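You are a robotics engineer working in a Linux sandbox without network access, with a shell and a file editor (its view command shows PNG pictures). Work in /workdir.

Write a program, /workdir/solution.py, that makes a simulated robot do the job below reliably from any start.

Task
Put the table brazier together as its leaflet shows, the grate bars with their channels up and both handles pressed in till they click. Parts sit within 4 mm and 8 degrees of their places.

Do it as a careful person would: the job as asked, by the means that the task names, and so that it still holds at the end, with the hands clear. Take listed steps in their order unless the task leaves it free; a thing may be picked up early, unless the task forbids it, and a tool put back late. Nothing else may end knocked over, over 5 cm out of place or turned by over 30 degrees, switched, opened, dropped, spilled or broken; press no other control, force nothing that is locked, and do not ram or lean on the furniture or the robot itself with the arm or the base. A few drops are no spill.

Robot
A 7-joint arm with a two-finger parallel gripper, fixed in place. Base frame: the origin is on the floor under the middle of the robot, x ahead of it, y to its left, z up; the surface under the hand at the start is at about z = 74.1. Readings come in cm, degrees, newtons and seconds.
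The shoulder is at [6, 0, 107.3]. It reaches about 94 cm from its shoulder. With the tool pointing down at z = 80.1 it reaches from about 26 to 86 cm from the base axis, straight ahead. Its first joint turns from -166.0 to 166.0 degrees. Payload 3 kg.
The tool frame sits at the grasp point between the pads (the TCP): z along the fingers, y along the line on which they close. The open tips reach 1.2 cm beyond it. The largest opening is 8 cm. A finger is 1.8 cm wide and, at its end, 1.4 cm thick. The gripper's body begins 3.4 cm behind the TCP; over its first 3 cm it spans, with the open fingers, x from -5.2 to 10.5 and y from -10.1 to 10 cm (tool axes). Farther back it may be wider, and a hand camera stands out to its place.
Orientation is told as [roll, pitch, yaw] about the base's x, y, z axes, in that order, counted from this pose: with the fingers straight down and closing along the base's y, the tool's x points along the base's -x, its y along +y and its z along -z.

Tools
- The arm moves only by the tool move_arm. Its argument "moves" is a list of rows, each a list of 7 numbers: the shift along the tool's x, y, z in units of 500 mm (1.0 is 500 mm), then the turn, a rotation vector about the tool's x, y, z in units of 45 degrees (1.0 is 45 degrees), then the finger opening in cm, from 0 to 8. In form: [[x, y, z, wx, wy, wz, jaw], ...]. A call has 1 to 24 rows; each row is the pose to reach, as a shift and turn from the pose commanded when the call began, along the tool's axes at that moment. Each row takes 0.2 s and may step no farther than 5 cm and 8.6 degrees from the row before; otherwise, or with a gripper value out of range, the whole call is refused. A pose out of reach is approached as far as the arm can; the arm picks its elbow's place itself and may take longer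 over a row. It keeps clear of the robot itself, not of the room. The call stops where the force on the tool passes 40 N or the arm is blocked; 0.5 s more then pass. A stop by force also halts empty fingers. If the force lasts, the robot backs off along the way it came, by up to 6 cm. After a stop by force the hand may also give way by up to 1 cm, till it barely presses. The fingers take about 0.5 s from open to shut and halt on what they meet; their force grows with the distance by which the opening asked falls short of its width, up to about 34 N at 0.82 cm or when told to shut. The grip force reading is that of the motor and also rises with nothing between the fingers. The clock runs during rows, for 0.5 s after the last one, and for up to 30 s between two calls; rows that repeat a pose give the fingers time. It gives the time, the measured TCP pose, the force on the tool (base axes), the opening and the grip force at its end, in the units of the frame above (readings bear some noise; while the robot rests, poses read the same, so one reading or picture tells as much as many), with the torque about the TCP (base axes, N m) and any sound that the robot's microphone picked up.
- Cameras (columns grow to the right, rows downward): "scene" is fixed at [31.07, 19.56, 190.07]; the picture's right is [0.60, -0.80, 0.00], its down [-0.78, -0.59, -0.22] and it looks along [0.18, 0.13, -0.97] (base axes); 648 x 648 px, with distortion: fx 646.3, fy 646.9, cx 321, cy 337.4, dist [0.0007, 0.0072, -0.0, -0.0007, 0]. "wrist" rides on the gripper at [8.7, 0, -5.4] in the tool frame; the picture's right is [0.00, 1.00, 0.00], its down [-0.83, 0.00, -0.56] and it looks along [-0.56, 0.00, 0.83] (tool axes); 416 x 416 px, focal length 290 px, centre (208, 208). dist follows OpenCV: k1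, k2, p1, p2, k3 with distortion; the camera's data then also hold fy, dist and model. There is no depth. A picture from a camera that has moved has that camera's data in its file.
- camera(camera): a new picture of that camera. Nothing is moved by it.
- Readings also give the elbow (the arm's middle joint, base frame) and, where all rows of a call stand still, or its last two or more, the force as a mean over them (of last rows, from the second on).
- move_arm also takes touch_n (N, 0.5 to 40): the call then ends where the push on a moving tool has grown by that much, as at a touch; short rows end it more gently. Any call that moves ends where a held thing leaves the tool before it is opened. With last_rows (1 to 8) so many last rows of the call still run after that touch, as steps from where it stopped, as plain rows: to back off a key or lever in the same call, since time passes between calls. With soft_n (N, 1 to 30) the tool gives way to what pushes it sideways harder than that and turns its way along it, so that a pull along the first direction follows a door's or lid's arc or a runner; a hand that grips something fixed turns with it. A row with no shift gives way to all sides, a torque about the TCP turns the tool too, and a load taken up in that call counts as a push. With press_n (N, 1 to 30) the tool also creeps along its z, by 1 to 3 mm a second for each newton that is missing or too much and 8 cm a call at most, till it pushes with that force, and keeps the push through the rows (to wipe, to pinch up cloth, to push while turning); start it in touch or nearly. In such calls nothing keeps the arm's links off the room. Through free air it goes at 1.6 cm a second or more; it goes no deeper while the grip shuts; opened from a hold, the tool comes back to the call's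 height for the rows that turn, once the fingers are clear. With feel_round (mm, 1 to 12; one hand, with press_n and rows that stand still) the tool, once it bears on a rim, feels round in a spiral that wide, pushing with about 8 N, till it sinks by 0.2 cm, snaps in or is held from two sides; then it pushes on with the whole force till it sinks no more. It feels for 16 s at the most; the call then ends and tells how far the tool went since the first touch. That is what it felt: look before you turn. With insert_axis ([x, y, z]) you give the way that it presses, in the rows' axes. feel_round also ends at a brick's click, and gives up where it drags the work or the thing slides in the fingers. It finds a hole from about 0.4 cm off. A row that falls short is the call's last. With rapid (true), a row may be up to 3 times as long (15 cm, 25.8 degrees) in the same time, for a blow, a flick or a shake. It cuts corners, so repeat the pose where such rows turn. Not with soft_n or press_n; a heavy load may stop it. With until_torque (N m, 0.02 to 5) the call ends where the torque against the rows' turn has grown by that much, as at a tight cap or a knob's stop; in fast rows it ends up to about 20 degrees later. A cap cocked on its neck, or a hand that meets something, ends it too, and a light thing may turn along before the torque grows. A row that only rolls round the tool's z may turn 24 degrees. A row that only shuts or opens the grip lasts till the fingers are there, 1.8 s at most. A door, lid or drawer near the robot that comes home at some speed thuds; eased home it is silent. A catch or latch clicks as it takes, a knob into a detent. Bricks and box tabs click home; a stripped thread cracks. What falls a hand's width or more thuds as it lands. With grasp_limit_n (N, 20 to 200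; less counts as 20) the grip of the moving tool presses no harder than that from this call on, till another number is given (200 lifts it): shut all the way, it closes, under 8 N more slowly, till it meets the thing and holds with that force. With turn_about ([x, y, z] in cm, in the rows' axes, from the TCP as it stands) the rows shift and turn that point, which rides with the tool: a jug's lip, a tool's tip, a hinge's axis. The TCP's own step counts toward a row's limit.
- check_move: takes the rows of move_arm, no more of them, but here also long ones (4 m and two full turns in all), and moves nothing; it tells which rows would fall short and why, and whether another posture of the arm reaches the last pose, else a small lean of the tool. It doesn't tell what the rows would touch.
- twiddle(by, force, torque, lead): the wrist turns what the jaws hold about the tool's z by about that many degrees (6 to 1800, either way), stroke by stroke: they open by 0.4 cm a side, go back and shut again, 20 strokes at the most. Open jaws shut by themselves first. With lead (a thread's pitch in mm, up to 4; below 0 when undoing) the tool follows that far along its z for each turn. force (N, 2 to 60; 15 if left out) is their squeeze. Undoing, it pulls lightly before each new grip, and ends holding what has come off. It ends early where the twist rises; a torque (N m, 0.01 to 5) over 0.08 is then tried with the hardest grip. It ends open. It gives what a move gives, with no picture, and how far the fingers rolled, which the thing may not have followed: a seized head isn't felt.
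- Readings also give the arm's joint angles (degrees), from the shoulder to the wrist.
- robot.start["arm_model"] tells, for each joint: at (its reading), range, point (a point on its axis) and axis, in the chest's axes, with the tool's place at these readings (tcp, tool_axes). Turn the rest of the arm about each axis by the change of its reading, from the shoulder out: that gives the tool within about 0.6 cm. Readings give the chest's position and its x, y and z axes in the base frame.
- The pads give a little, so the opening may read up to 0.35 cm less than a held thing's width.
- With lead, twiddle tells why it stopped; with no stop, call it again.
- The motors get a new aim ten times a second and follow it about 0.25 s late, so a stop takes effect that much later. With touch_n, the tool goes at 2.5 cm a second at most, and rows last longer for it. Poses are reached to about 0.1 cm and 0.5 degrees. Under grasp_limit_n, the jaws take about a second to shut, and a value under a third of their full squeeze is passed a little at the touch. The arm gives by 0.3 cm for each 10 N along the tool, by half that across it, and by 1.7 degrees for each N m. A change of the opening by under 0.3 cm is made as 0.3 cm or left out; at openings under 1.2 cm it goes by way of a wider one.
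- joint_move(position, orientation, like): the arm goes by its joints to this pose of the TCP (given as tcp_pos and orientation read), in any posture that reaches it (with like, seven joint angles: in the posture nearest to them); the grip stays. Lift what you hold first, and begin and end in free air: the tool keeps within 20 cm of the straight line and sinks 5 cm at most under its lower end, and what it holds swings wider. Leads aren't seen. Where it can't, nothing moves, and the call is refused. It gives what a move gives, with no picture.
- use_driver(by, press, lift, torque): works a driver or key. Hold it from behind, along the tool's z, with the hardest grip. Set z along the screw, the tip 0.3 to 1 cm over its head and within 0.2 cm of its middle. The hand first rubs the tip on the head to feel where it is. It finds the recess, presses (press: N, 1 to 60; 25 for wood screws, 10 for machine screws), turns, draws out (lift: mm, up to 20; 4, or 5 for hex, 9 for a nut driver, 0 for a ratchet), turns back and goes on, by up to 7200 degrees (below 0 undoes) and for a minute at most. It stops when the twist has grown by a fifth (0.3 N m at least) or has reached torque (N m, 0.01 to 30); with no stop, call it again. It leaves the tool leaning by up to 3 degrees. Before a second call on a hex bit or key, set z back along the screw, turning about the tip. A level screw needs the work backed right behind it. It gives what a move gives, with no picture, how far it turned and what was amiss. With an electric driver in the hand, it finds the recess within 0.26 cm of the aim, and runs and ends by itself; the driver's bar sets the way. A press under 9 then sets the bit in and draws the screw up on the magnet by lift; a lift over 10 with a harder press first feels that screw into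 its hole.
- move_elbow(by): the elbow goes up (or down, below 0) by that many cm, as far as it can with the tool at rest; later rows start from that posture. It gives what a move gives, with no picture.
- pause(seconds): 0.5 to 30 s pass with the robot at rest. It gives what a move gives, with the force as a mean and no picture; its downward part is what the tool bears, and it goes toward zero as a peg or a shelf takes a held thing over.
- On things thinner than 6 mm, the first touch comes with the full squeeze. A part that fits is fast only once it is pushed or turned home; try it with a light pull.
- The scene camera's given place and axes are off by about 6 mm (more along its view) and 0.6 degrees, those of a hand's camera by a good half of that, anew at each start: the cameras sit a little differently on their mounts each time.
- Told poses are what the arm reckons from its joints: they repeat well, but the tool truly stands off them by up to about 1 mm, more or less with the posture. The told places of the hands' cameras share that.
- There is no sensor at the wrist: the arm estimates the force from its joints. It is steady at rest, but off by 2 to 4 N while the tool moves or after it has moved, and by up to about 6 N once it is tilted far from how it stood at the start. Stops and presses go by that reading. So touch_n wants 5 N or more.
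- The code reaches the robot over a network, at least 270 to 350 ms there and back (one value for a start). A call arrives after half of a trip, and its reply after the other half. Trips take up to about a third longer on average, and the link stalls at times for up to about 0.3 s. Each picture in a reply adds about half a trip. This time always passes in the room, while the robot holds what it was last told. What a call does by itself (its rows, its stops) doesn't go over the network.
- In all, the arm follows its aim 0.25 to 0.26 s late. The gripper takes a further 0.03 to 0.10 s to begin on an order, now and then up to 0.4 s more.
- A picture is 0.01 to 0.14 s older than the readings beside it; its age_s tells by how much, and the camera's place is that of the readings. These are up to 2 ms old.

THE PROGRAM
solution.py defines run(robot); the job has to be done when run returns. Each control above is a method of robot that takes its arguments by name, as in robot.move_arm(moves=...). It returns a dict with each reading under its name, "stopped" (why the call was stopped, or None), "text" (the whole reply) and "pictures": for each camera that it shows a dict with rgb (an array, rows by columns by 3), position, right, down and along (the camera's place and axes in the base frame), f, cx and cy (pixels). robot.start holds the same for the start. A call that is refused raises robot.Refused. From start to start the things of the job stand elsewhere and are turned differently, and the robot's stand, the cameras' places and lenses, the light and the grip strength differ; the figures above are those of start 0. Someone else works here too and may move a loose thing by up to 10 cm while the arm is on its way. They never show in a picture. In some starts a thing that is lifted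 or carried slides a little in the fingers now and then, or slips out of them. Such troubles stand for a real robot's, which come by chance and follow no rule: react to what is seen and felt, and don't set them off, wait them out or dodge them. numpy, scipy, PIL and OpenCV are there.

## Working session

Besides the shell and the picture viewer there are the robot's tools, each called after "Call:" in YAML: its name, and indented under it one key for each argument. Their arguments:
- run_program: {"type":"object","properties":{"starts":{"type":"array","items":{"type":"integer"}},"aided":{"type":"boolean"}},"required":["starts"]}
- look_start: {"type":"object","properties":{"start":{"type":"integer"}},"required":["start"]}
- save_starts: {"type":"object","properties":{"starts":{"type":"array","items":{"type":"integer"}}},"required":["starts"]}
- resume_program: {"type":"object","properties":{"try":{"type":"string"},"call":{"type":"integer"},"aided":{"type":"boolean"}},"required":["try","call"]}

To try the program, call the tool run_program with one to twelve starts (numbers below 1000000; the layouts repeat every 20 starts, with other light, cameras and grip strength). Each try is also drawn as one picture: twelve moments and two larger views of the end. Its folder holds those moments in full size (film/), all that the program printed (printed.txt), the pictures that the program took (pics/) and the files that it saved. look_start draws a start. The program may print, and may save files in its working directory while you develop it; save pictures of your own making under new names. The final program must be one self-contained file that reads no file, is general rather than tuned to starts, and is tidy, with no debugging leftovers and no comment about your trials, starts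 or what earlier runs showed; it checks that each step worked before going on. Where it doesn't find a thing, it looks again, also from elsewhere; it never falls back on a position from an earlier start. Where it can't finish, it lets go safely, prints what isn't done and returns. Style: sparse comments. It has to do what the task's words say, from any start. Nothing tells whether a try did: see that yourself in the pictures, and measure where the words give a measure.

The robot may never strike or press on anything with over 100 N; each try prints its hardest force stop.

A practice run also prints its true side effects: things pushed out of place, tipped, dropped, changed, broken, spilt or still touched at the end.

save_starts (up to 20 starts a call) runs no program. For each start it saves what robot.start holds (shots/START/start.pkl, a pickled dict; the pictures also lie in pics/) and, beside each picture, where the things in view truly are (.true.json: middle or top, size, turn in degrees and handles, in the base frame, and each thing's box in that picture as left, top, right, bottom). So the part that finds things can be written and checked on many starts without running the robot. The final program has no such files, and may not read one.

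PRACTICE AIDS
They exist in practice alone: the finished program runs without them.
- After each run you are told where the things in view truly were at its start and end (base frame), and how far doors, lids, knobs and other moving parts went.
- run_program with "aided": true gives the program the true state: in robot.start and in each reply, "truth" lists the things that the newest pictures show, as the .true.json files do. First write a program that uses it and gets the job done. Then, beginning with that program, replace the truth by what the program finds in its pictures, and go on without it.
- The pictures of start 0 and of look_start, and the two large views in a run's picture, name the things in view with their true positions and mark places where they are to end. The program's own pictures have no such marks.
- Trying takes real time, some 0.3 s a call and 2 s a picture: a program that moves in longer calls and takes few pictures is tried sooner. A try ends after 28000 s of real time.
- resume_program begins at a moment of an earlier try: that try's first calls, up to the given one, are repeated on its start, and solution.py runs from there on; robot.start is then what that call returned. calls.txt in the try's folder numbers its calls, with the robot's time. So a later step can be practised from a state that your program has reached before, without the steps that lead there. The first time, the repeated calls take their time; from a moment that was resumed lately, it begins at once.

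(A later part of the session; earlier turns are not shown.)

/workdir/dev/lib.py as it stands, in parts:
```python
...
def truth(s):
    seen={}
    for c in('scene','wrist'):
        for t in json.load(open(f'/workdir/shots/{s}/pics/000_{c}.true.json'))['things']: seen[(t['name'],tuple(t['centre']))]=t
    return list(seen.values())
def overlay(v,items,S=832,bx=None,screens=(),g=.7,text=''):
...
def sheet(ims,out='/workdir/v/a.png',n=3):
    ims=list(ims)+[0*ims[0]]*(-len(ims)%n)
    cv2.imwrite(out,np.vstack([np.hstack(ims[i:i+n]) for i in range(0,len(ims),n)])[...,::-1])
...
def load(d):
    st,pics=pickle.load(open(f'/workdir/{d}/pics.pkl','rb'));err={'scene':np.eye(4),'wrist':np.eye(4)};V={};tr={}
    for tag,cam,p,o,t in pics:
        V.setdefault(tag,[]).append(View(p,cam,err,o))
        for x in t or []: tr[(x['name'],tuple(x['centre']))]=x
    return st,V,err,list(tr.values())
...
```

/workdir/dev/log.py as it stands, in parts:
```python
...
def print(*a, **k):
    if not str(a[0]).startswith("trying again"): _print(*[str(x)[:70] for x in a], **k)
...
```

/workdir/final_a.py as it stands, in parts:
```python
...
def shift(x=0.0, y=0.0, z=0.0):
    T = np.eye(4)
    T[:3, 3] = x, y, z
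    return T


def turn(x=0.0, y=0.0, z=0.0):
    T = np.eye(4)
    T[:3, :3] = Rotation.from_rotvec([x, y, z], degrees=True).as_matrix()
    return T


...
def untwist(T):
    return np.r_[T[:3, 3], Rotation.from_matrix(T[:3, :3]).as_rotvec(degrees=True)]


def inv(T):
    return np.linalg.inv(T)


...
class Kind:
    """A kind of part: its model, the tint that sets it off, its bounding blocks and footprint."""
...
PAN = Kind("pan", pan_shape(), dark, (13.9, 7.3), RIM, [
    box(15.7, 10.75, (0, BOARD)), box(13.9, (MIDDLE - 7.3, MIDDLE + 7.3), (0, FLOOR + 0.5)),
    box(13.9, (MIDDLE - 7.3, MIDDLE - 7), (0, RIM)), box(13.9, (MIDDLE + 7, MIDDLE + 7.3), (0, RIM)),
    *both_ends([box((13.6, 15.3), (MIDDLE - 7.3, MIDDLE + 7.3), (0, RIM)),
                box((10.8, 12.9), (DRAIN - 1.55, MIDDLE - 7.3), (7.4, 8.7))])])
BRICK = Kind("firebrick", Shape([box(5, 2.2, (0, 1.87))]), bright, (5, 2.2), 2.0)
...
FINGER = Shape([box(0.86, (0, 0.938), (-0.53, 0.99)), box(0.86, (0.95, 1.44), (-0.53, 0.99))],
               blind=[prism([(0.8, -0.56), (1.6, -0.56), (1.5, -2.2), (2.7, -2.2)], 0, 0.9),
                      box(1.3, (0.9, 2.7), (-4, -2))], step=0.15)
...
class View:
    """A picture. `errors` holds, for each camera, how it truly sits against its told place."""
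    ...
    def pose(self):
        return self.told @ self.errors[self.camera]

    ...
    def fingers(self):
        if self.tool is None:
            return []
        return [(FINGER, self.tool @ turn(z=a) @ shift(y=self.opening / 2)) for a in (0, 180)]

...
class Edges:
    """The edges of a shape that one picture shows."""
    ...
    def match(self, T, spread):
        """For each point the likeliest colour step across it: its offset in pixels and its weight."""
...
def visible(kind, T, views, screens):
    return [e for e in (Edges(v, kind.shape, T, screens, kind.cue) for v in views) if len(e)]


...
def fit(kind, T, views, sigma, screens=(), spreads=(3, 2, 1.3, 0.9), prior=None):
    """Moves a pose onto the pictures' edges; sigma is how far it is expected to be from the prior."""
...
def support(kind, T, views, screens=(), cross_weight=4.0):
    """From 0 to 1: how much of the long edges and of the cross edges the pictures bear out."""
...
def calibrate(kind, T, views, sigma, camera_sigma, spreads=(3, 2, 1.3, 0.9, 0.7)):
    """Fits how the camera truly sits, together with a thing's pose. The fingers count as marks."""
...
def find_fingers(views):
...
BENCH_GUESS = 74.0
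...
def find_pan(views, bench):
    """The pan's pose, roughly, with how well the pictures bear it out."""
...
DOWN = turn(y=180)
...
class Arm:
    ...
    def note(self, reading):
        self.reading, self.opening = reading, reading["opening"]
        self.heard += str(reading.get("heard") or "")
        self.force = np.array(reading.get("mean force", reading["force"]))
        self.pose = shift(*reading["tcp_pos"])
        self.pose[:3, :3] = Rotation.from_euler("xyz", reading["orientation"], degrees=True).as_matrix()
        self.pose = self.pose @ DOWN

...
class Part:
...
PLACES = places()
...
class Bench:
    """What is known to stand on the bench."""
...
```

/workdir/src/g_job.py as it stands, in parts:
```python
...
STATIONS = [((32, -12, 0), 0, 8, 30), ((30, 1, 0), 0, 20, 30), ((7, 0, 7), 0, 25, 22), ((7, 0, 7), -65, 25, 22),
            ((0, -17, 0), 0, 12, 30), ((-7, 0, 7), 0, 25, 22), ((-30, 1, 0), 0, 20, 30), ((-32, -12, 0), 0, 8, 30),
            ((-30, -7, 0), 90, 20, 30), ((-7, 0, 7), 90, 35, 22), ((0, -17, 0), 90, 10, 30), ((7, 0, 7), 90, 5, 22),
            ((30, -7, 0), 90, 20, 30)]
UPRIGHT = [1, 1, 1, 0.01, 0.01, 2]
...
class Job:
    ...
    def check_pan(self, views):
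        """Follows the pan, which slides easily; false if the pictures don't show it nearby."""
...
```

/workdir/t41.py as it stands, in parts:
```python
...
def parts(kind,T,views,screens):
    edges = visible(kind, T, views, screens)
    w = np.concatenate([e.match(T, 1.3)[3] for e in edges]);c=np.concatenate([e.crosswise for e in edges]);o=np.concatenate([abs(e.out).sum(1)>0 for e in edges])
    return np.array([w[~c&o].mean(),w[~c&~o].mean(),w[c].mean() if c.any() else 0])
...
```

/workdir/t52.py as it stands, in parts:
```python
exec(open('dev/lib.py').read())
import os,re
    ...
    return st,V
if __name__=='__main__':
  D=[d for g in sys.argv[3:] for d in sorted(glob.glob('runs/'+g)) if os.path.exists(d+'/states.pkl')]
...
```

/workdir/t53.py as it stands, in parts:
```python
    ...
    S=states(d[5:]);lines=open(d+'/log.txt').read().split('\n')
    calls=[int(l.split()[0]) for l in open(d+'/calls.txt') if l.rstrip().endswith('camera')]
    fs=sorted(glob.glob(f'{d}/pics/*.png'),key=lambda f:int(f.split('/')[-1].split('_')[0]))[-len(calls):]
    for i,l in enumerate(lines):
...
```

```bash
cd /workdir && cat > t54.py <<'EOF'
exec(open('dev/lib.py').read())
from PIL import Image
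import os
d='runs/054_start213'
calls=[int(l.split()[0]) for l in open(d+'/calls.txt') if l.rstrip().endswith('camera')]
fs=sorted(glob.glob(f'{d}/pics/*.png'),key=lambda f:int(f.split('/')[-1].split('_')[0]))[-len(calls):]
err={'scene':np.eye(4),'wrist':np.eye(4)}
def V(n,o=7.99):
    f=fs[calls.index(n)];p=json.load(open(f[:-3]+'json'));p['rgb']=np.array(Image.open(f).convert('RGB'));return View(p,'wrist',err,o)
if os.path.exists('v/213.pkl'): pan,e=pickle.load(open('v/213.pkl','rb'));err.update(e)
else:
    wide=[V(n) for n in (3,5,7)];find_fingers(wide);q,pan=find_pan(wide,BENCH_GUESS)
    views=[V(n) for n in range(9,34,2)][::-1]
    close=[v for v,s in zip(views,STATIONS) if s[0][2]]
    print([v.told[:3,3] for v in close])
    pan = fit(PAN, pan, wide + close, UPRIGHT, spreads=(5, 3))
    pan = calibrate(PAN, pan, wide + close, UPRIGHT, [0.5] * 6)
    print(q,support(PAN,pan,close),support(PAN,pan,wide))
    pickle.dump((pan,err),open('v/213.pkl','wb'))
print(untwist(pan),untwist(err['wrist']))
def log_fit(tag,part,before,views,screens,q): print('  ',tag,round(q,2),untwist(inv(before)@part.pose))
class A: pass
j=Job.__new__(Job);j.bench=Bench(pan,[]);j.arm=A()
if __name__=='__main__':
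    for pl in PLACES[:2]:
        p=Part(BRICK,pan@pl.pose);p.place=pl;j.bench.parts.append(p);print(pl.name,pl.pose[:3,3])
    ims=[];hold=None;P=pan
    for n in (118,120,125,131,137,143,149,155,157,162,168,174,180,186,192,194):
        v=V(n,4.3)
        if hold is None: hold=DOWN@shift(z=-1.5)
        T=v.tool@hold
        best=max(((support(BRICK,S,[v]),S) for S in (fit(BRICK,T@shift(x,0,z)@turn(y=p),[v],[.5,.05,.5,.5,4,.5],(),(5,3,2,1.3)) for x in (-.5,0,.5) for z in (-.6,0,.6) for p in (-4,0,4))),key=first)
        hold=inv(v.tool)@best[1]
        print(n,'tool',untwist(inv(pan)@v.tool@DOWN),'hold %.2f'%best[0],untwist(DOWN@hold),'brick',untwist(inv(j.bench.pan.pose)@best[1])[:3])
        part=Part(BRICK,best[1]);j.bench.parts.append(part)
        if 118<n<194: j.check_pan([v]);print('    pan',untwist(inv(pan)@j.bench.pan.pose))
        ims.append(overlay(v,[(BRICK.shape,best[1]),(PAN.shape,j.bench.pan.pose,(255,0,0))],S=416,screens=[(BRICK.shape,best[1])],text=str(n)))
        j.bench.parts.remove(part)
    sheet([ims[i] for i in (0,1,2,7,14,15)])
EOF
export OMP_NUM_THREADS=1; time python3 t54.py
```

```text
[array([ 56.17,  -2.96, 100.23]), array([ 61.58,   5.3 , 100.18]), array([ 56.33,  10.96, 100.33]), array([65.48, -1.56, 98.31]), array([ 65.4 ,  -4.95, 102.12])]
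0.5607760166492597 0.49954000262163273 0.5588988864193801
[ 65.04   3.82  73.84  -0.     0.01 -90.57] [ 0.25 -0.14 -0.89  0.58 -0.07  0.14]
firebrick 1 [-9.3   2.28  5.9 ]
firebrick 2 [9.3  2.28 5.9 ]
118 tool [ 35.    -1.75   5.54  -0.66   0.   178.37] hold 0.79 [ 0.08  0.   -1.59  0.08 -0.68  0.13] brick [34.93 -1.76  3.95]
120 tool [-3.2   2.33 10.11 -0.53  0.57 89.36] hold 0.85 [ 0.06  0.   -1.57  0.15 -0.68  0.07] brick [-3.2   2.37  8.53]
   pan 0.48 [-0.07  0.18  0.    0.   -0.   -0.74]
    pan [-0.07  0.18  0.    0.   -0.   -0.74]
125 tool [-3.06  2.63 10.23 -1.03  0.65 89.32] hold 0.85 [ 0.06  0.   -1.57  0.17 -1.04  0.06] brick [-3.01  2.45  8.66]
   pan 0.49 [-0.02 -0.02  0.   -0.   -0.    0.02]
    pan [-0.09  0.16  0.   -0.   -0.   -0.72]
131 tool [-3.14  2.64 10.12 -0.75  0.9  89.38] hold 0.84 [ 0.2  -0.03 -1.67  0.32 -2.21  0.57] brick [-3.05  2.61  8.45]
   pan 0.48 [ 0.02 -0.08  0.   -0.    0.    0.04]
    pan [-0.06  0.08  0.   -0.   -0.   -0.68]
137 tool [-3.13  2.67 10.17 -1.04  0.91 89.24] hold 0.82 [ 0.2  -0.03 -1.64  0.47 -2.8   0.54] brick [-3.07  2.72  8.52]
   pan 0.5 [ 0.02 -0.09  0.   -0.   -0.    0.07]
    pan [-0.04 -0.01  0.   -0.   -0.   -0.61]
143 tool [-3.15  2.34 10.08 -1.55  1.43 89.42] hold 0.83 [ 0.07  0.01 -1.56  0.4  -1.89  0.11] brick [-3.13  2.34  8.51]
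   pan 0.51 [ 0.04 -0.18  0.   -0.    0.    0.08]
    pan [-0.   -0.19  0.   -0.   -0.   -0.54]
149 tool [-3.12  2.32 10.16 -1.61  1.4  89.07] hold 0.83 [ 0.13  0.   -1.54  0.28 -3.21  0.52] brick [-3.14  2.55  8.61]
   pan 0.49 [ 0.11 -0.28  0.   -0.    0.   -0.08]
    pan [ 0.1  -0.47  0.   -0.    0.   -0.61]
155 tool [-2.85  1.84 10.07 -2.76  2.2  90.57] hold 0.85 [ 0.13  0.01 -1.53  0.27 -4.08 -0.12] brick [-2.97  2.33  8.53]
   pan 0.49 [ 0.1  -0.31  0.   -0.   -0.    0.04]
    pan [ 0.2  -0.78  0.   -0.   -0.   -0.57]
157 tool [-2.91  1.95 10.07 -3.65  3.67 89.98] hold 0.84 [ 0.13  0.   -1.53  0.24 -4.1  -0.18] brick [-3.15  2.71  8.53]
   pan 0.5 [-0.05  0.    0.   -0.   -0.    0.06]
    pan [ 0.16 -0.78  0.   -0.   -0.   -0.51]
162 tool [-2.88  1.71 10.14 -3.18  3.19 89.56] hold 0.86 [ 0.14  0.   -1.53  0.16 -4.3  -0.16] brick [-3.07  2.49  8.6 ]
   pan 0.51 [ 0.    0.01  0.   -0.   -0.    0.02]
    pan [ 0.16 -0.77  0.   -0.   -0.   -0.49]
168 tool [-2.89  1.71 10.13 -3.46  3.65 89.39] hold 0.87 [ 0.16  0.   -1.53  0.14 -5.5  -0.12] brick [-3.08  2.49  8.59]
   pan 0.48 [ 0.04 -0.26  0.   -0.    0.    0.12]
    pan [ 0.2  -1.03  0.   -0.   -0.   -0.36]
174 tool [-2.86  1.55 10.11 -4.24  4.05 89.57] hold 0.84 [ 0.29 -0.03 -1.6   0.33 -7.53  0.41] brick [-3.04  2.7   8.49]
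   pan 0.49 [ 0.01  0.    0.   -0.   -0.    0.08]
    pan [ 0.21 -1.03  0.   -0.   -0.   -0.28]
180 tool [-2.89  1.25 10.06 -4.98  4.98 89.76] hold 0.84 [ 0.17  0.01 -1.51  0.26 -6.78  0.01] brick [-3.12  2.27  8.54]
   pan 0.5 [ 0.01 -0.01 -0.   -0.    0.    0.06]
    pan [ 0.22 -1.04  0.   -0.   -0.   -0.22]
186 tool [-3.09  1.29  9.76 -5.9   5.45 89.68] hold 0.87 [ 0.2   0.   -1.49  0.24 -8.18 -0.23] brick [-3.31  2.33  8.25]
   pan 0.5 [-0.02 -0.1   0.    0.   -0.    0.04]
    pan [ 0.2  -1.13  0.   -0.   -0.   -0.18]
192 tool [-2.84  1.31 10.07 -6.77  6.39 89.44] hold 0.86 [ 0.21  0.   -1.49  0.22 -8.66 -0.19] brick [-3.05  2.43  8.57]
   pan 0.5 [-0.    0.01  0.   -0.   -0.    0.  ]
    pan [ 0.19 -1.13  0.   -0.   -0.   -0.17]
194 tool [ 39.54  -9.77   4.95 -12.5    2.73 167.81] hold 0.79 [ 0.22  0.   -1.5   0.21 -8.7  -0.17] brick [39.37 -8.56  3.44]
real	0m17.235s
user	0m16.599s
sys	0m0.492s
```

View /workdir/v/a.png

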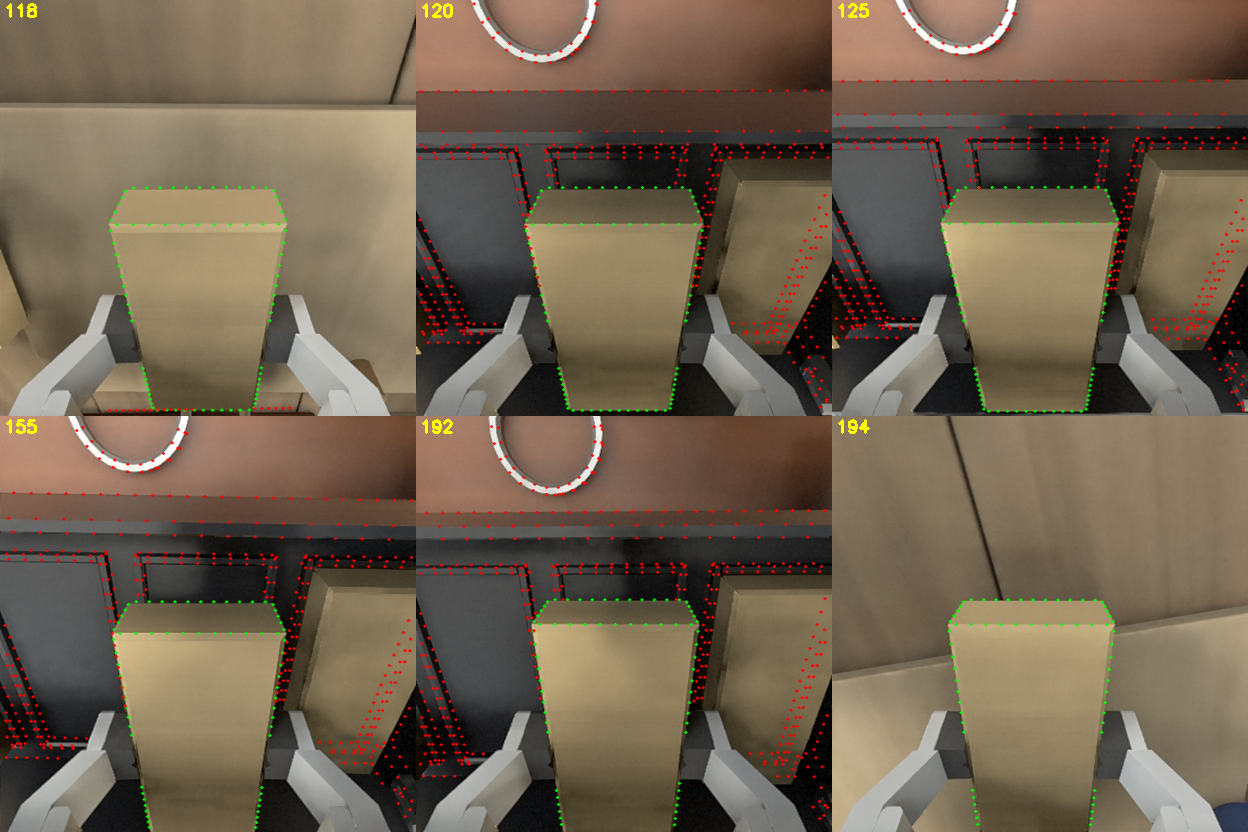

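```bash
cd /workdir && for d in runs/04[3-9]* runs/05[0-3]*; do [ -f $d/log.txt ] && echo -n "${d:5} " && grep -m1 '^calibrated' $d/log.txt | tr -s ' '; done 2>/dev/null | grep calib | cut -c1-140 | tail -42; cat src/d_find.py | sed -n 1,70p
```

```text
043_start100 calibrated [ 0.07 -0.33 -0.6 0.26 -0.02 0.01] [ 55.49 39.52 74.23 0. 0.01 -47.99] 0.57
043_start101 calibrated [ 0.04 0.19 -0.4 -0.05 -0.07 -0.07] [ 73.63 15.09 73.7 -0. -0. -94.08] 0.54
043_start104 calibrated [-0.02 0.02 0.27 -0.17 0.2 -0.19] [ 64.39 16.29 73.14 0. 0. -82.29] 0.49
043_start105 calibrated [-0.08 -0.04 -0.11 -0.32 0.44 0.01] [ 66.18 4.12 73.04 0. 0. -89.96] 0.57
044_start101 045_start101 calibrated [ 0.05 0.19 -0.41 -0.04 -0.08 -0.01] [ 73.62 15.07 73.72 0. 0. -94.07] 0.53
046_start101 047_start108 calibrated [-0.07 -0.04 -0.69 0.11 0.11 -0.41] [ 65.86 24.32 74.63 0.01 0. -84.55] 0.52
047_start109 calibrated [ 0.01 -0.31 -0.41 0.08 0.53 -0.21] [ 66.11 -5.75 74.75 0. -0. -96.72] 0.57
047_start110 calibrated [ 0.02 -0.36 -0.73 0.36 0.06 -0.23] [ 63.95 0.29 73.69 0.01 0. -95.66] 0.59
047_start111 calibrated [ 0.03 0.11 -0.88 0.14 -0.32 0.27] [ 67.18 12.91 73.58 -0. 0.01 -90.18] 0.58
047_start112 calibrated [-0.11 0.16 -0.35 -0.03 -0.13 -0.29] [ 58.33 28.43 73.37 -0. 0. -85.64] 0.58
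047_start113 calibrated [-0.17 0.09 0.54 -0.11 -0.08 0.03] [ 65.11 3.85 74. 0. 0. -90.49] 0.55
047_start114 calibrated [ 0.42 -0.57 0.29 0.01 0.25 0.15] [ 72.26 25.83 73.33 -0. 0. -85.98] 0.49
047_start115 calibrated [ 0.15 -0.02 -0.39 0.12 0.19 -0.35] [ 63.18 3.53 74.55 -0. 0. -92.04] 0.56
048_start116 calibrated [-0.27 0.4 -0.07 0.16 -0.4 -0.01] [ 57.45 -39.44 73.71 -0. -0. -128.97] 0.57
048_start117 calibrated [-0.35 -0.03 -0.09 0.32 -0.26 0.19] [ 66.69 3.4 74.79 0.01 -0. -88.97] 0.54
048_start118 calibrated [ 0.04 0.05 -0.06 -0.13 -0.54 -0.02] [ 69.07 14.36 73.78 -0. -0. -97.05] 0.55
048_start119 calibrated [ 0.14 -0.06 0.24 0.13 0.01 -0.14] [ 70.15 -3.48 74.07 0.01 -0.01 -93.85] 0.57
048_start120 calibrated [ 0.1 0.25 0.64 0.25 -0.43 0.1 ] [ 55.46 39.63 73.74 0. 0. -47.86] 0.55
048_start121 calibrated [ 0.18 -0.02 -0.58 0.47 -0.15 0.02] [ 73.63 14.91 73.48 0. -0.01 -94.22] 0.58
048_start122 calibrated [-0.06 0.15 -0.24 -0.19 0.16 0.03] [ 66.26 18.7 73.86 -0. 0. -82.86] 0.58
048_start135 calibrated [-0. 0.02 -0.57 -0.18 -0.36 -0.22] [ 63.21 3.44 74.57 -0. -0. -92.12] 0.55
049_start118 050_start118 051_start122 052_start111 053_start123 calibrated [-0.03 0.12 0.23 0.28 0.13 -0.11] [ 71.9 10.28 73.07 -0. 0. -85.
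053_start124 calibrated [-0.4 -0.03 0.4 -0.41 0.1 0.09] [ 64.37 16.32 74.94 -0. 0. -82.22] 0.54
053_start125 calibrated [ 0.06 -0.52 -0.31 -0.06 0.25 0.45] [ 66.17 4.16 73.18 -0. 0. -90.05] 0.6
053_start126 calibrated [ 0.07 -0.06 0.47 0.55 0.16 -0.11] [ 72.08 19.12 74.29 0.01 0. -94.28] 0.57
053_start127 calibrated [-0.05 0.03 -0.36 0.15 -0.19 0.1 ] [ 58.5 14.53 74.05 0.01 -0. -83.57] 0.55
053_start128 calibrated [ 0.08 -0.36 -0.14 -0.34 0.17 -0.38] [ 65.84 24.33 73.8 0. 0. -84.5 ] 0.58
053_start129 calibrated [-0.09 -0.05 0.25 0.07 -0.11 -0.04] [ 66.14 -5.68 73.51 0.01 0.01 -96.74] 0.56
053_start130 calibrated [ 0.19 -0.14 -0.03 -0.07 0.09 -0.08] [ 64.01 0.26 74.13 0.01 -0. -95.68] 0.54


# ---------------------------------------------------------------- finding things

BENCH_GUESS = 74.0
WORK_AREA = (-60, 60), (-40, 28)
ANY_POSE = 1, 1, 1, 15, 5, 5


def seen_spot(view, height):
    eye, along = view.pose[:3, 3], view.pose[:3, 2]
    return eye + along * (height - eye[2]) / along[2]


def find_pan(views, bench):
    """The pan's pose, roughly, with how well the pictures bear it out."""
    z = bench + RIM - 2
    patches = [patch for view in views
               for patch in Plan(view, shift(*seen_spot(view, z)), 50, 50).dark_patches((14.5, 9), 2)]
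    found = []
    for _, T in sorted(patches, key=lambda patch: -patch[0])[:3]:
        if T[:2, 1] @ T[:2, 3] < 0:
            T = T @ turn(z=180)
        T = T @ shift(0, -MIDDLE, bench - z)
        T = search(PAN, T, views, grid((3, 0.5), (3, 0.5), (1.4, 0.7), 0, 0, (8, 2)), 4)[0][1]
        T = fit(PAN, T, views, [2, 2, 2, 0.01, 0.01, 3])
        found.append((support(PAN, T, views), T))
    return max(found, key=first)


def overlap(a, A, b, B):
    """The share of one part's middle line that lies inside another part's footprint."""
    line = carry(inv(B) @ A, np.linspace(-1, 1, 15)[:, None] * [a.half[0], 0, 0])
    return (abs(line[:, :2]) < np.add(b.half, 0.5)).all(1).mean()


def find_parts(kind, views, frame, count, screens, wanted):
    """Poses of a kind of part standing about on the frame's plane, each with how clear it is."""
    lift = kind.height - min(1.0, kind.height / 2)
    peaks = [(*peak, view) for view in views
             for peak in Plan(view, frame @ shift(z=lift), *WORK_AREA).outlines(kind, count + 2)]
    swing = 0 if kind is POT else (6, 0.75) if kind.half[0] > 9 else (10, 2)
    found, least = [], 0.66 if kind is BRICK else 0.41

    def sure():
        return [T for quality, T in found if quality > least + 0.12]

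    def fresh(T):
        return wanted(T) and not any(overlap(kind, T, kind, other) > 0.6 for other in sure())

    for score, T, view in sorted(peaks, key=first, reverse=True):
        T = T @ shift(z=-lift)
        if score < 0.35 or len(sure()) > count or len(found) >= count + (10 if len(sure()) < count else 4):
            break
        if fresh(T):
            T = search(kind, T, [view], grid((1.6, 0.2), (0.8, 0.2)), 2, screens)[0][1]
            tries = [settle(kind, T @ shift(z=abs(roll) / 50) @ turn(x=roll), views,
                            grid((0.6, 0.3), (1.05, 0.15), 0, 0, 0, swing), [1, 1, 0.3, 4, 3, 3], screens, 1)
                     for roll in ((0, 22, -22) if kind is GUTTER else (0,))]
            quality, T = max(tries, key=first)
            astray = max(0, abs(T[2, 3] - frame[2, 3]) - 0.4) / 4 + (not wanted(T))
            found.append((quality * min(1.0, 0.5 + 0.7 * score) - astray, T))
            log("   cand", kind.name, score, quality, found[-1][0], untwist(inv(frame) @ T)[:3].round(1), round(tilt_of(T)))  #dev
    beside = [level(T[:3, 3], yaw_of(T)) @ shift(y=y) for T in sure() for y in NEIGHBOURS.get(kind, ())]
    for T in filter(fresh, beside):
        quality, T = settle(kind, T, views, grid(0, (0.3, 0.15)), [0.1, 0.1, 0.03, 0.5, 0.3, 0.3], screens, 1)
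        found.append((quality - 0.04, T))
        log("   beside", kind.name, 0, quality, found[-1][0], untwist(inv(frame) @ T)[:3].round(1), round(tilt_of(T)))  #dev
    return [(quality, T) for quality, T in found if quality > least]
```

```bash
cd /workdir && cat > t55.py <<'EOF'
__name__='x';exec(open('t54.py').read())
wide=[V(n) for n in (3,5,7)]
views=[V(n) for n in range(9,34,2)][::-1]
close=[v for v,s in zip(views,STATIONS) if s[0][2]]
FK=Kind('f',FINGER,bright,(1,.5),1)
def fsup(): return np.mean([np.concatenate([Edges(v,s,p).match(p,1.3)[3] for s,p in v.fingers()]).mean() for v in wide+close])
print('base',fsup(),support(PAN,pan,close),support(PAN,pan,wide))
sheet([overlay(v,[(PAN.shape,pan),*[(s,p,(255,0,0)) for s,p in v.fingers()]],S=640) for v in (close[0],close[3])],n=2)
e0=err['wrist'].copy()
for dz in (-.3,0,.3,.6,.9):
  for dy in (-.3,0,.3):
    err['wrist']=e0@shift(0,dy,dz)
    P=fit(PAN, pan, wide + close, UPRIGHT, spreads=(5, 3))
    P=calibrate(PAN, P, wide + close, UPRIGHT, [0.5] * 6)
    print(dz,dy,untwist(err['wrist']),untwist(P),'%.3f %.3f %.3f'%(fsup(),support(PAN,P,close),support(PAN,P,wide)))
EOF
export OMP_NUM_THREADS=1; time python3 t55.py; grep -m3 -i 'truth\|pan' runs/047_start113/log.txt | cut -c1-200; ls runs/047_start113
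```

```text
[ 65.04   3.82  73.84  -0.     0.01 -90.57] [ 0.25 -0.14 -0.89  0.58 -0.07  0.14]
base 0.7469687540454015 0.49954000262163273 0.5588988864193801
-0.3 -0.3 [ 0.25 -0.14 -0.9   0.58 -0.07  0.14] [ 65.04   3.82  73.84  -0.01   0.01 -90.57] 0.747 0.500 0.559
-0.3 0 [ 0.25 -0.14 -0.89  0.58 -0.07  0.14] [ 65.04   3.82  73.84  -0.01   0.01 -90.57] 0.747 0.500 0.559
-0.3 0.3 [ 0.23  0.01 -1.1   0.62 -0.01  0.09] [ 65.04   3.85  74.09  -0.     0.01 -90.51] 0.561 0.479 0.557
0 -0.3 [ 0.25 -0.14 -0.89  0.58 -0.07  0.15] [ 65.04   3.82  73.84  -0.01   0.01 -90.57] 0.747 0.499 0.559
0 0 [ 0.25 -0.14 -0.9   0.58 -0.07  0.14] [ 65.04   3.82  73.84  -0.01   0.01 -90.57] 0.747 0.499 0.559
0 0.3 [ 0.24 -0.07 -1.    0.62 -0.05  0.14] [ 65.04   3.84  73.96  -0.01   0.01 -90.56] 0.607 0.496 0.554
0.3 -0.3 [ 0.24 -0.38 -0.56  0.48 -0.03  0.12] [ 65.03   3.84  73.45  -0.01   0.01 -90.53] 0.506 0.495 0.560
0.3 0 [ 0.25 -0.14 -0.89  0.58 -0.07  0.14] [ 65.04   3.82  73.84  -0.01   0.01 -90.57] 0.747 0.499 0.559
0.3 0.3 [ 0.25 -0.14 -0.89  0.58 -0.07  0.14] [ 65.04   3.82  73.84  -0.01   0.01 -90.57] 0.747 0.499 0.559
0.6 -0.3 [ 0.23 -0.49 -0.39  0.44 -0.01  0.1 ] [ 65.03   3.84  73.27  -0.01   0.02 -90.5 ] 0.438 0.493 0.558
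0.6 0 [ 0.25 -0.28 -0.7   0.49 -0.09  0.14] [ 65.04   3.81  73.63  -0.01   0.01 -90.57] 0.523 0.498 0.564
0.6 0.3 [ 0.23  0.13 -0.35  1.1  -0.01  0.15] [ 65.17   3.85  73.27  -0.     0.01 -90.38] 0.284 0.382 0.544
0.9 -0.3 [ 0.23 -0.65 -0.17  0.39  0.03  0.1 ] [ 65.02   3.86  73.    -0.01   0.02 -90.47] 0.433 0.487 0.555
0.9 0 [ 0.18 -0.26 -0.1   0.79 -0.05  0.17] [ 65.1    3.76  73.03  -0.     0.01 -90.64] 0.247 0.440 0.545
0.9 0.3 [ 0.23  0.29 -0.01  1.55 -0.15  0.1 ] [ 65.14   3.78  72.99  -0.     0.01 -90.5 ] 0.397 0.355 0.504
pan 0.57 [ 65.1    3.93  73.78   0.    -0.   -90.42]
 #43 pan pan moved [-0.02  0.01  0.    0.    0.   -0.01] support 0.53 err [ 0.03 -0.08  0.05] tilt 0.0 0
 #54 pan pan moved [-0.03  0.   -0.    0.   -0.   -0.01] support 0.53 err [ 0.01 -0.08  0.05] tilt 0.0 0
calls.txt
film
film.png
fits.pkl
log.txt
pics
printed.txt
solution.py
states.pkl
real	0m29.290s
user	0m29.089s
sys	0m0.160s
```

View /workdir/v/a.png

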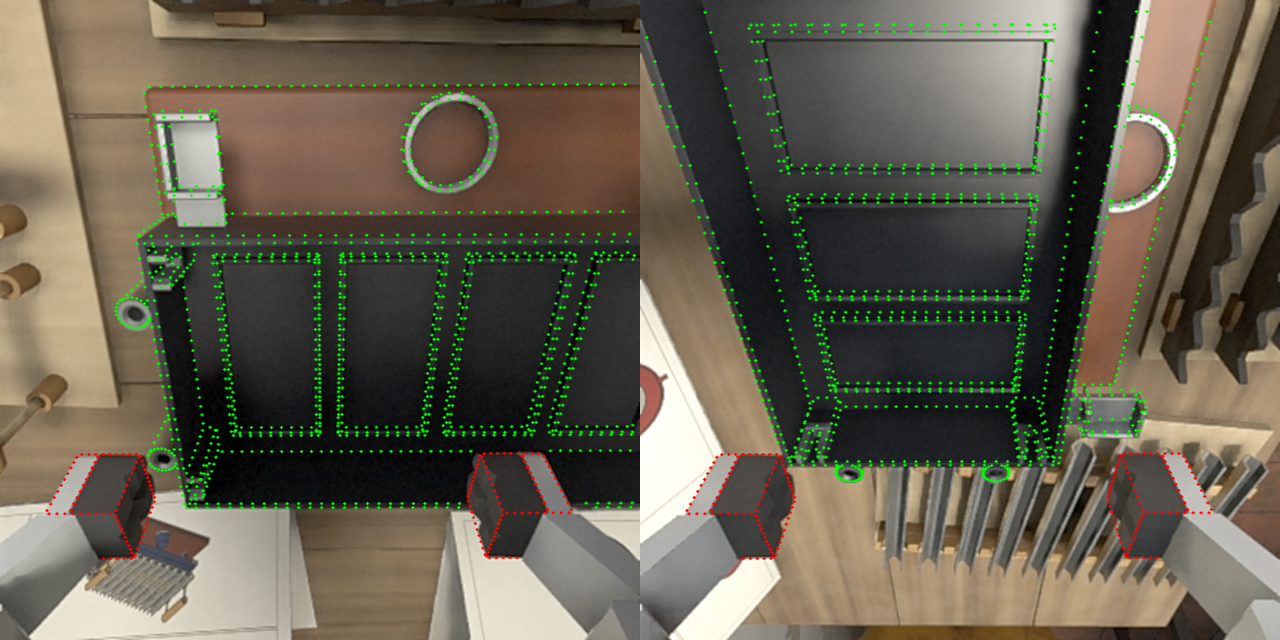

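```bash
cd /workdir && for d in runs/047* runs/048* runs/053*; do echo -n "${d:5} f=$(python3 -c "import json,glob;print(json.load(open(sorted(glob.glob('$d/pics/*wrist.json'))[2]))['f'])") "; grep -m1 'pan pan moved' $d/log.txt | sed 's/.*support//' ; done; cat > t56.py <<'EOF'
__name__='x';exec(open('t54.py').read())
wide=[V(n) for n in (3,5,7)]
views=[V(n) for n in range(9,34,2)][::-1]
close=[v for v,s in zip(views,STATIONS) if s[0][2]]
def fsup(): return np.mean([np.concatenate([Edges(v,s,p).match(p,1.3)[3] for s,p in v.fingers()]).mean() for v in wide+close])
e0=err['wrist'].copy();f0=wide[0].focal.copy()
for k in (.96,.97,.98,.99,1,1.01,1.02):
    for v in wide+close: v.focal=f0*k
    err['wrist']=np.eye(4);find_fingers(wide)
    P=fit(PAN, pan, wide + close, UPRIGHT, spreads=(5, 3))
    P=calibrate(PAN, P, wide + close, UPRIGHT, [0.5] * 6)
    print(k,untwist(err['wrist']),untwist(P),'%.3f %.3f %.3f'%(fsup(),support(PAN,P,close),support(PAN,P,wide)))
EOF
export OMP_NUM_THREADS=1; time python3 t56.py
```

```text
047_start108 f=289.5  0.52 err [-0.01 -0.01 -0.02] tilt 0.01 0
047_start109 f=289.5  0.53 err [ 0.04  0.03 -0.  ] tilt 0.0 0
047_start110 f=289.5  0.52 err [ 0.01 -0.03 -0.06] tilt 0.01 0
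047_start111 f=289.5  0.53 err [ 0.03 -0.1  -0.07] tilt 0.01 0
047_start112 f=289.5  0.57 err [-0.11 -0.06 -0.08] tilt 0.0 0
047_start113 f=289.5  0.53 err [ 0.03 -0.08  0.05] tilt 0.0 0
047_start114 f=289.5  0.5 err [-0.   -0.04 -0.12] tilt 0.0 0
047_start115 f=289.5  0.59 err [-0.03  0.02 -0.1 ] tilt 0.0 0
048_start116 f=289.5  0.52 err [ 0.   -0.07 -0.04] tilt 0.0 0
048_start117 f=289.5  0.5 err [-0.   -0.   -0.06] tilt 0.01 0
048_start118 f=289.5  0.5 err [ 0.01 -0.02 -0.07] tilt 0.0 0
048_start119 f=289.5  0.52 err [-0.02  0.09  0.02] tilt 0.01 0
048_start120 f=289.5  0.52 err [-0.07  0.   -0.01] tilt 0.0 0
048_start121 f=289.5  0.54 err [0.06 0.07 0.03] tilt 0.01 0
048_start122 f=289.5  0.53 err [-0.03 -0.03 -0.09] tilt 0.0 0
048_start135 f=289.5  0.54 err [0.04 0.02 0.02] tilt 0.01 0
053_start123 f=289.5  0.54 err [ 0.05  0.05 -0.08] tilt 0.0 0
053_start124 f=289.5  0.53 err [-0.04 -0.02 -0.01] tilt 0.0 0
053_start125 f=289.5  0.56 err [-0.06 -0.01 -0.07] tilt 0.0 0
053_start126 f=289.5  0.53 err [-0.1   0.05  0.04] tilt 0.01 0
053_start127 f=289.5  0.57 err [ 0.06 -0.03  0.  ] tilt 0.01 0
053_start128 f=289.5  0.51 err [-0.06 -0.02 -0.05] tilt 0.0 0
053_start129 f=289.5  0.53 err [-0.01  0.04 -0.04] tilt 0.01 0
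053_start130 f=289.5  0.48 err [ 0.04  0.02 -0.02] tilt 0.0 0
[ 65.04   3.82  73.84  -0.     0.01 -90.57] [ 0.25 -0.14 -0.89  0.58 -0.07  0.14]
0.96 [ 0.18 -0.18 -0.48  0.34  0.2  -0.02] [ 65.     3.88  74.25  -0.01   0.01 -90.39] 0.753 0.504 0.475
0.97 [ 0.2  -0.18 -0.58  0.38  0.11  0.03] [ 65.02   3.88  74.18  -0.01   0.02 -90.44] 0.753 0.509 0.517
0.98 [ 0.23 -0.17 -0.68  0.44 -0.    0.1 ] [ 65.03   3.86  74.08  -0.01   0.02 -90.51] 0.752 0.510 0.554
0.99 [ 0.25 -0.15 -0.79  0.52 -0.07  0.15] [ 65.04   3.83  73.95  -0.01   0.02 -90.58] 0.751 0.508 0.570
1 [ 0.25 -0.14 -0.89  0.58 -0.07  0.14] [ 65.04   3.82  73.84  -0.01   0.01 -90.57] 0.747 0.499 0.559
1.01 [ 0.26 -0.13 -1.    0.67 -0.1   0.15] [ 65.05   3.81  73.72  -0.01   0.01 -90.58] 0.744 0.485 0.514
1.02 [ 0.28 -0.1  -1.1   0.77 -0.2   0.19] [ 65.07   3.79  73.58  -0.01   0.01 -90.63] 0.744 0.469 0.457
real	0m15.400s
user	0m15.248s
sys	0m0.148s
```

Call:
save_starts:
  starts: [213]

```text
shots/213: start.pkl, pics/000_scene.true.json, pics/000_wrist.true.json
```

```bash
cd /workdir && cat > t57.py <<'EOF'
__name__='x';exec(open('t54.py').read())
for s in (0,13,213):
    st=pickle.load(open(f'shots/{s}/start.pkl','rb'));a=Arm.__new__(Arm);a.heard='';a.note(st)
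    v=View(st['pictures']['wrist'],'wrist',err)
    print(s,untwist(inv(a.pose)@v.tool),{k:x for k,x in st['pictures']['wrist'].items() if k not in('rgb','position','right','down','along')},st['chest position'],st['chest axes'])
    print('   ',{t['name']:(t['centre'],t.get('size')) for t in truth(s) if 'pan' in t['name'] or 'brick' in t['name']})
for n in list(range(3,34,2))+[64,66,91,93]:
    v=V(n);T=fit(PAN,pan,[v],[.5,.5,.001,.001,.001,1]);T2=fit(PAN,pan,[v],[.5,.5,.5,.001,.001,1])
    print(n,'%.2f %.2f %.2f'%(support(PAN,pan,[v]),support(PAN,T,[v]),support(PAN,T2,[v])),untwist(inv(pan)@T)[[0,1,5]],untwist(inv(pan)@T2)[[0,1,2,5]],sum(map(len,visible(PAN,pan,[v],()))))
EOF
export OMP_NUM_THREADS=1; time python3 t57.py
```

```text
[ 65.04   3.82  73.84  -0.     0.01 -90.57] [ 0.25 -0.14 -0.89  0.58 -0.07  0.14]
0 [-0.    0.01 -0.02  0.06 -0.05  0.02] {'f': 289.5, 'cx': 208.0, 'cy': 208.0, 'age_s': 0.036} [-0.01, 0.02, 107.31] [[1.0, 0.0, 0.0], [0.0, 1.0, 0.0], [0.0, 0.0, 1.0]]
    {'brazier pan': ([55.5, 39.6, 79.0], [31.4, 21.5, 9.9]), 'small firebrick': ([74.3, 13.1, 76.0], [4.4, 10.0, 2.0])}
13 [-0.01  0.02 -0.01  0.07  0.03  0.02] {'f': 289.5, 'cx': 208.0, 'cy': 208.0, 'age_s': 0.046} [-0.02, 0.01, 107.31] [[1.0, -0.0002, 0.0], [0.0002, 1.0, 0.0], [0.0, 0.0, 1.0]]
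    {'brazier pan': ([65.2, 3.9, 78.3], [31.4, 21.5, 9.9]), 'small firebrick': ([62.8, -31.4, 75.2], [4.4, 10.0, 2.0])}
213 [-0.21 -0.02  0.32  0.08  0.1   0.11] {'f': 289.5, 'cx': 208.0, 'cy': 208.0, 'age_s': 0.085} [-0.0, -0.02, 107.31] [[1.0, 0.0, 0.0], [0.0, 1.0, 0.0], [0.0, 0.0, 1.0]]
    {'brazier pan': ([65.2, 3.9, 79.2], [31.4, 21.5, 9.9]), 'small firebrick': ([62.8, -31.4, 76.1], [4.4, 10.0, 2.0])}
3 0.60 0.61 0.63 [ 0.04 -0.   -0.32] [-0.03  0.24 -0.35 -0.3 ] 590
5 0.53 0.54 0.56 [ 0.02 -0.06 -0.  ] [ 0.02  0.08 -0.25  0.02] 1384
7 0.56 0.57 0.59 [ 0.01 -0.02  0.21] [ 0.02  0.2  -0.33  0.13] 981
9 0.64 0.65 0.65 [-0.03  0.11 -0.39] [-0.05  0.11 -0.02 -0.36] 204
11 0.51 0.51 0.51 [-0.   -0.01 -0.  ] [-0.   -0.01 -0.   -0.  ] 1111
13 0.59 0.59 0.60 [-0.01 -0.01  0.05] [-0.01  0.03 -0.09  0.1 ] 515
15 0.47 0.54 0.54 [-0.22 -0.01 -0.06] [-0.2  -0.02  0.02 -0.06] 1018
17 0.50 0.52 0.52 [-0.06 -0.04 -0.14] [-0.05 -0.04 -0.01 -0.17] 152
19 0.50 0.63 0.62 [0.18 0.03 0.23] [ 0.23  0.06 -0.11  0.35] 64
21 0.56 0.56 0.57 [-0.07 -0.06 -0.25] [-0.09 -0.08  0.04 -0.26] 150
23 0.53 0.55 0.55 [ 0.    0.04 -0.04] [ 0.    0.04  0.   -0.04] 1120
25 0.52 0.52 0.55 [-0.04 -0.    0.16] [-0.04  0.12 -0.23  0.13] 422
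27 0.52 0.53 0.53 [0.03 0.   0.06] [ 0.04  0.   -0.02  0.05] 1085
29 0.46 0.51 0.51 [-0.04  0.1   0.03] [-0.04  0.11 -0.03  0.05] 1143
31 0.56 0.60 0.59 [-0.05  0.17 -0.44] [-0.09  0.21 -0.07 -0.46] 187
33 0.61 0.61 0.61 [-0.   -0.03  0.19] [-0.09  0.03 -0.17  0.14] 74
64 0.26 0.32 0.33 [-0.09  0.08 -0.31] [-0.11 -0.    0.09 -0.32] 592
66 0.22 0.34 0.36 [-0.13  0.15  0.09] [-0.16  0.09  0.09 -0.13] 779
91 0.30 0.41 0.41 [-0.11  0.16 -0.67] [-0.11  0.16  0.01 -0.68] 633
93 0.34 0.43 0.43 [-0.1   0.13 -0.67] [-0.1   0.13  0.01 -0.67] 755
real	0m6.506s
user	0m6.339s
sys	0m0.140s
```

Call:
save_starts:
  starts: [211,212,214,215,216,113,124,1003,2047,5011,12345,40018,77777,100001,250006,500009,654321,800014,999998]

```text
shots/211: start.pkl, pics/000_scene.true.json, pics/000_wrist.true.json
shots/212: start.pkl, pics/000_scene.true.json, pics/000_wrist.true.json
shots/214: start.pkl, pics/000_scene.true.json, pics/000_wrist.true.json
shots/215: start.pkl, pics/000_scene.true.json, pics/000_wrist.true.json
shots/216: start.pkl, pics/000_scene.true.json, pics/000_wrist.true.json
shots/113: start.pkl, pics/000_scene.true.json, pics/000_wrist.true.json
shots/124: start.pkl, pics/000_scene.true.json, pics/000_wrist.true.json
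shots/1003: start.pkl, pics/000_scene.true.json, pics/000_wrist.true.json
shots/2047: start.pkl, pics/000_scene.true.json, pics/000_wrist.true.json
shots/5011: start.pkl, pics/000_scene.true.json, pics/000_wrist.true.json
shots/12345: start.pkl, pics/000_scene.true.json, pics/000_wrist.true.json
shots/40018: start.pkl, pics/000_scene.true.json, pics/000_wrist.true.json
shots/77777: start.pkl, pics/000_scene.true.json, pics/000_wrist.true.json
shots/100001: start.pkl, pics/000_scene.true.json, pics/000_wrist.true.json
shots/250006: start.pkl, pics/000_scene.true.json, pics/000_wrist.true.json
shots/500009: start.pkl, pics/000_scene.true.json, pics/000_wrist.true.json
shots/654321: start.pkl, pics/000_scene.true.json, pics/000_wrist.true.json
shots/800014: start.pkl, pics/000_scene.true.json, pics/000_wrist.true.json
shots/999998: start.pkl, pics/000_scene.true.json, pics/000_wrist.true.json
```

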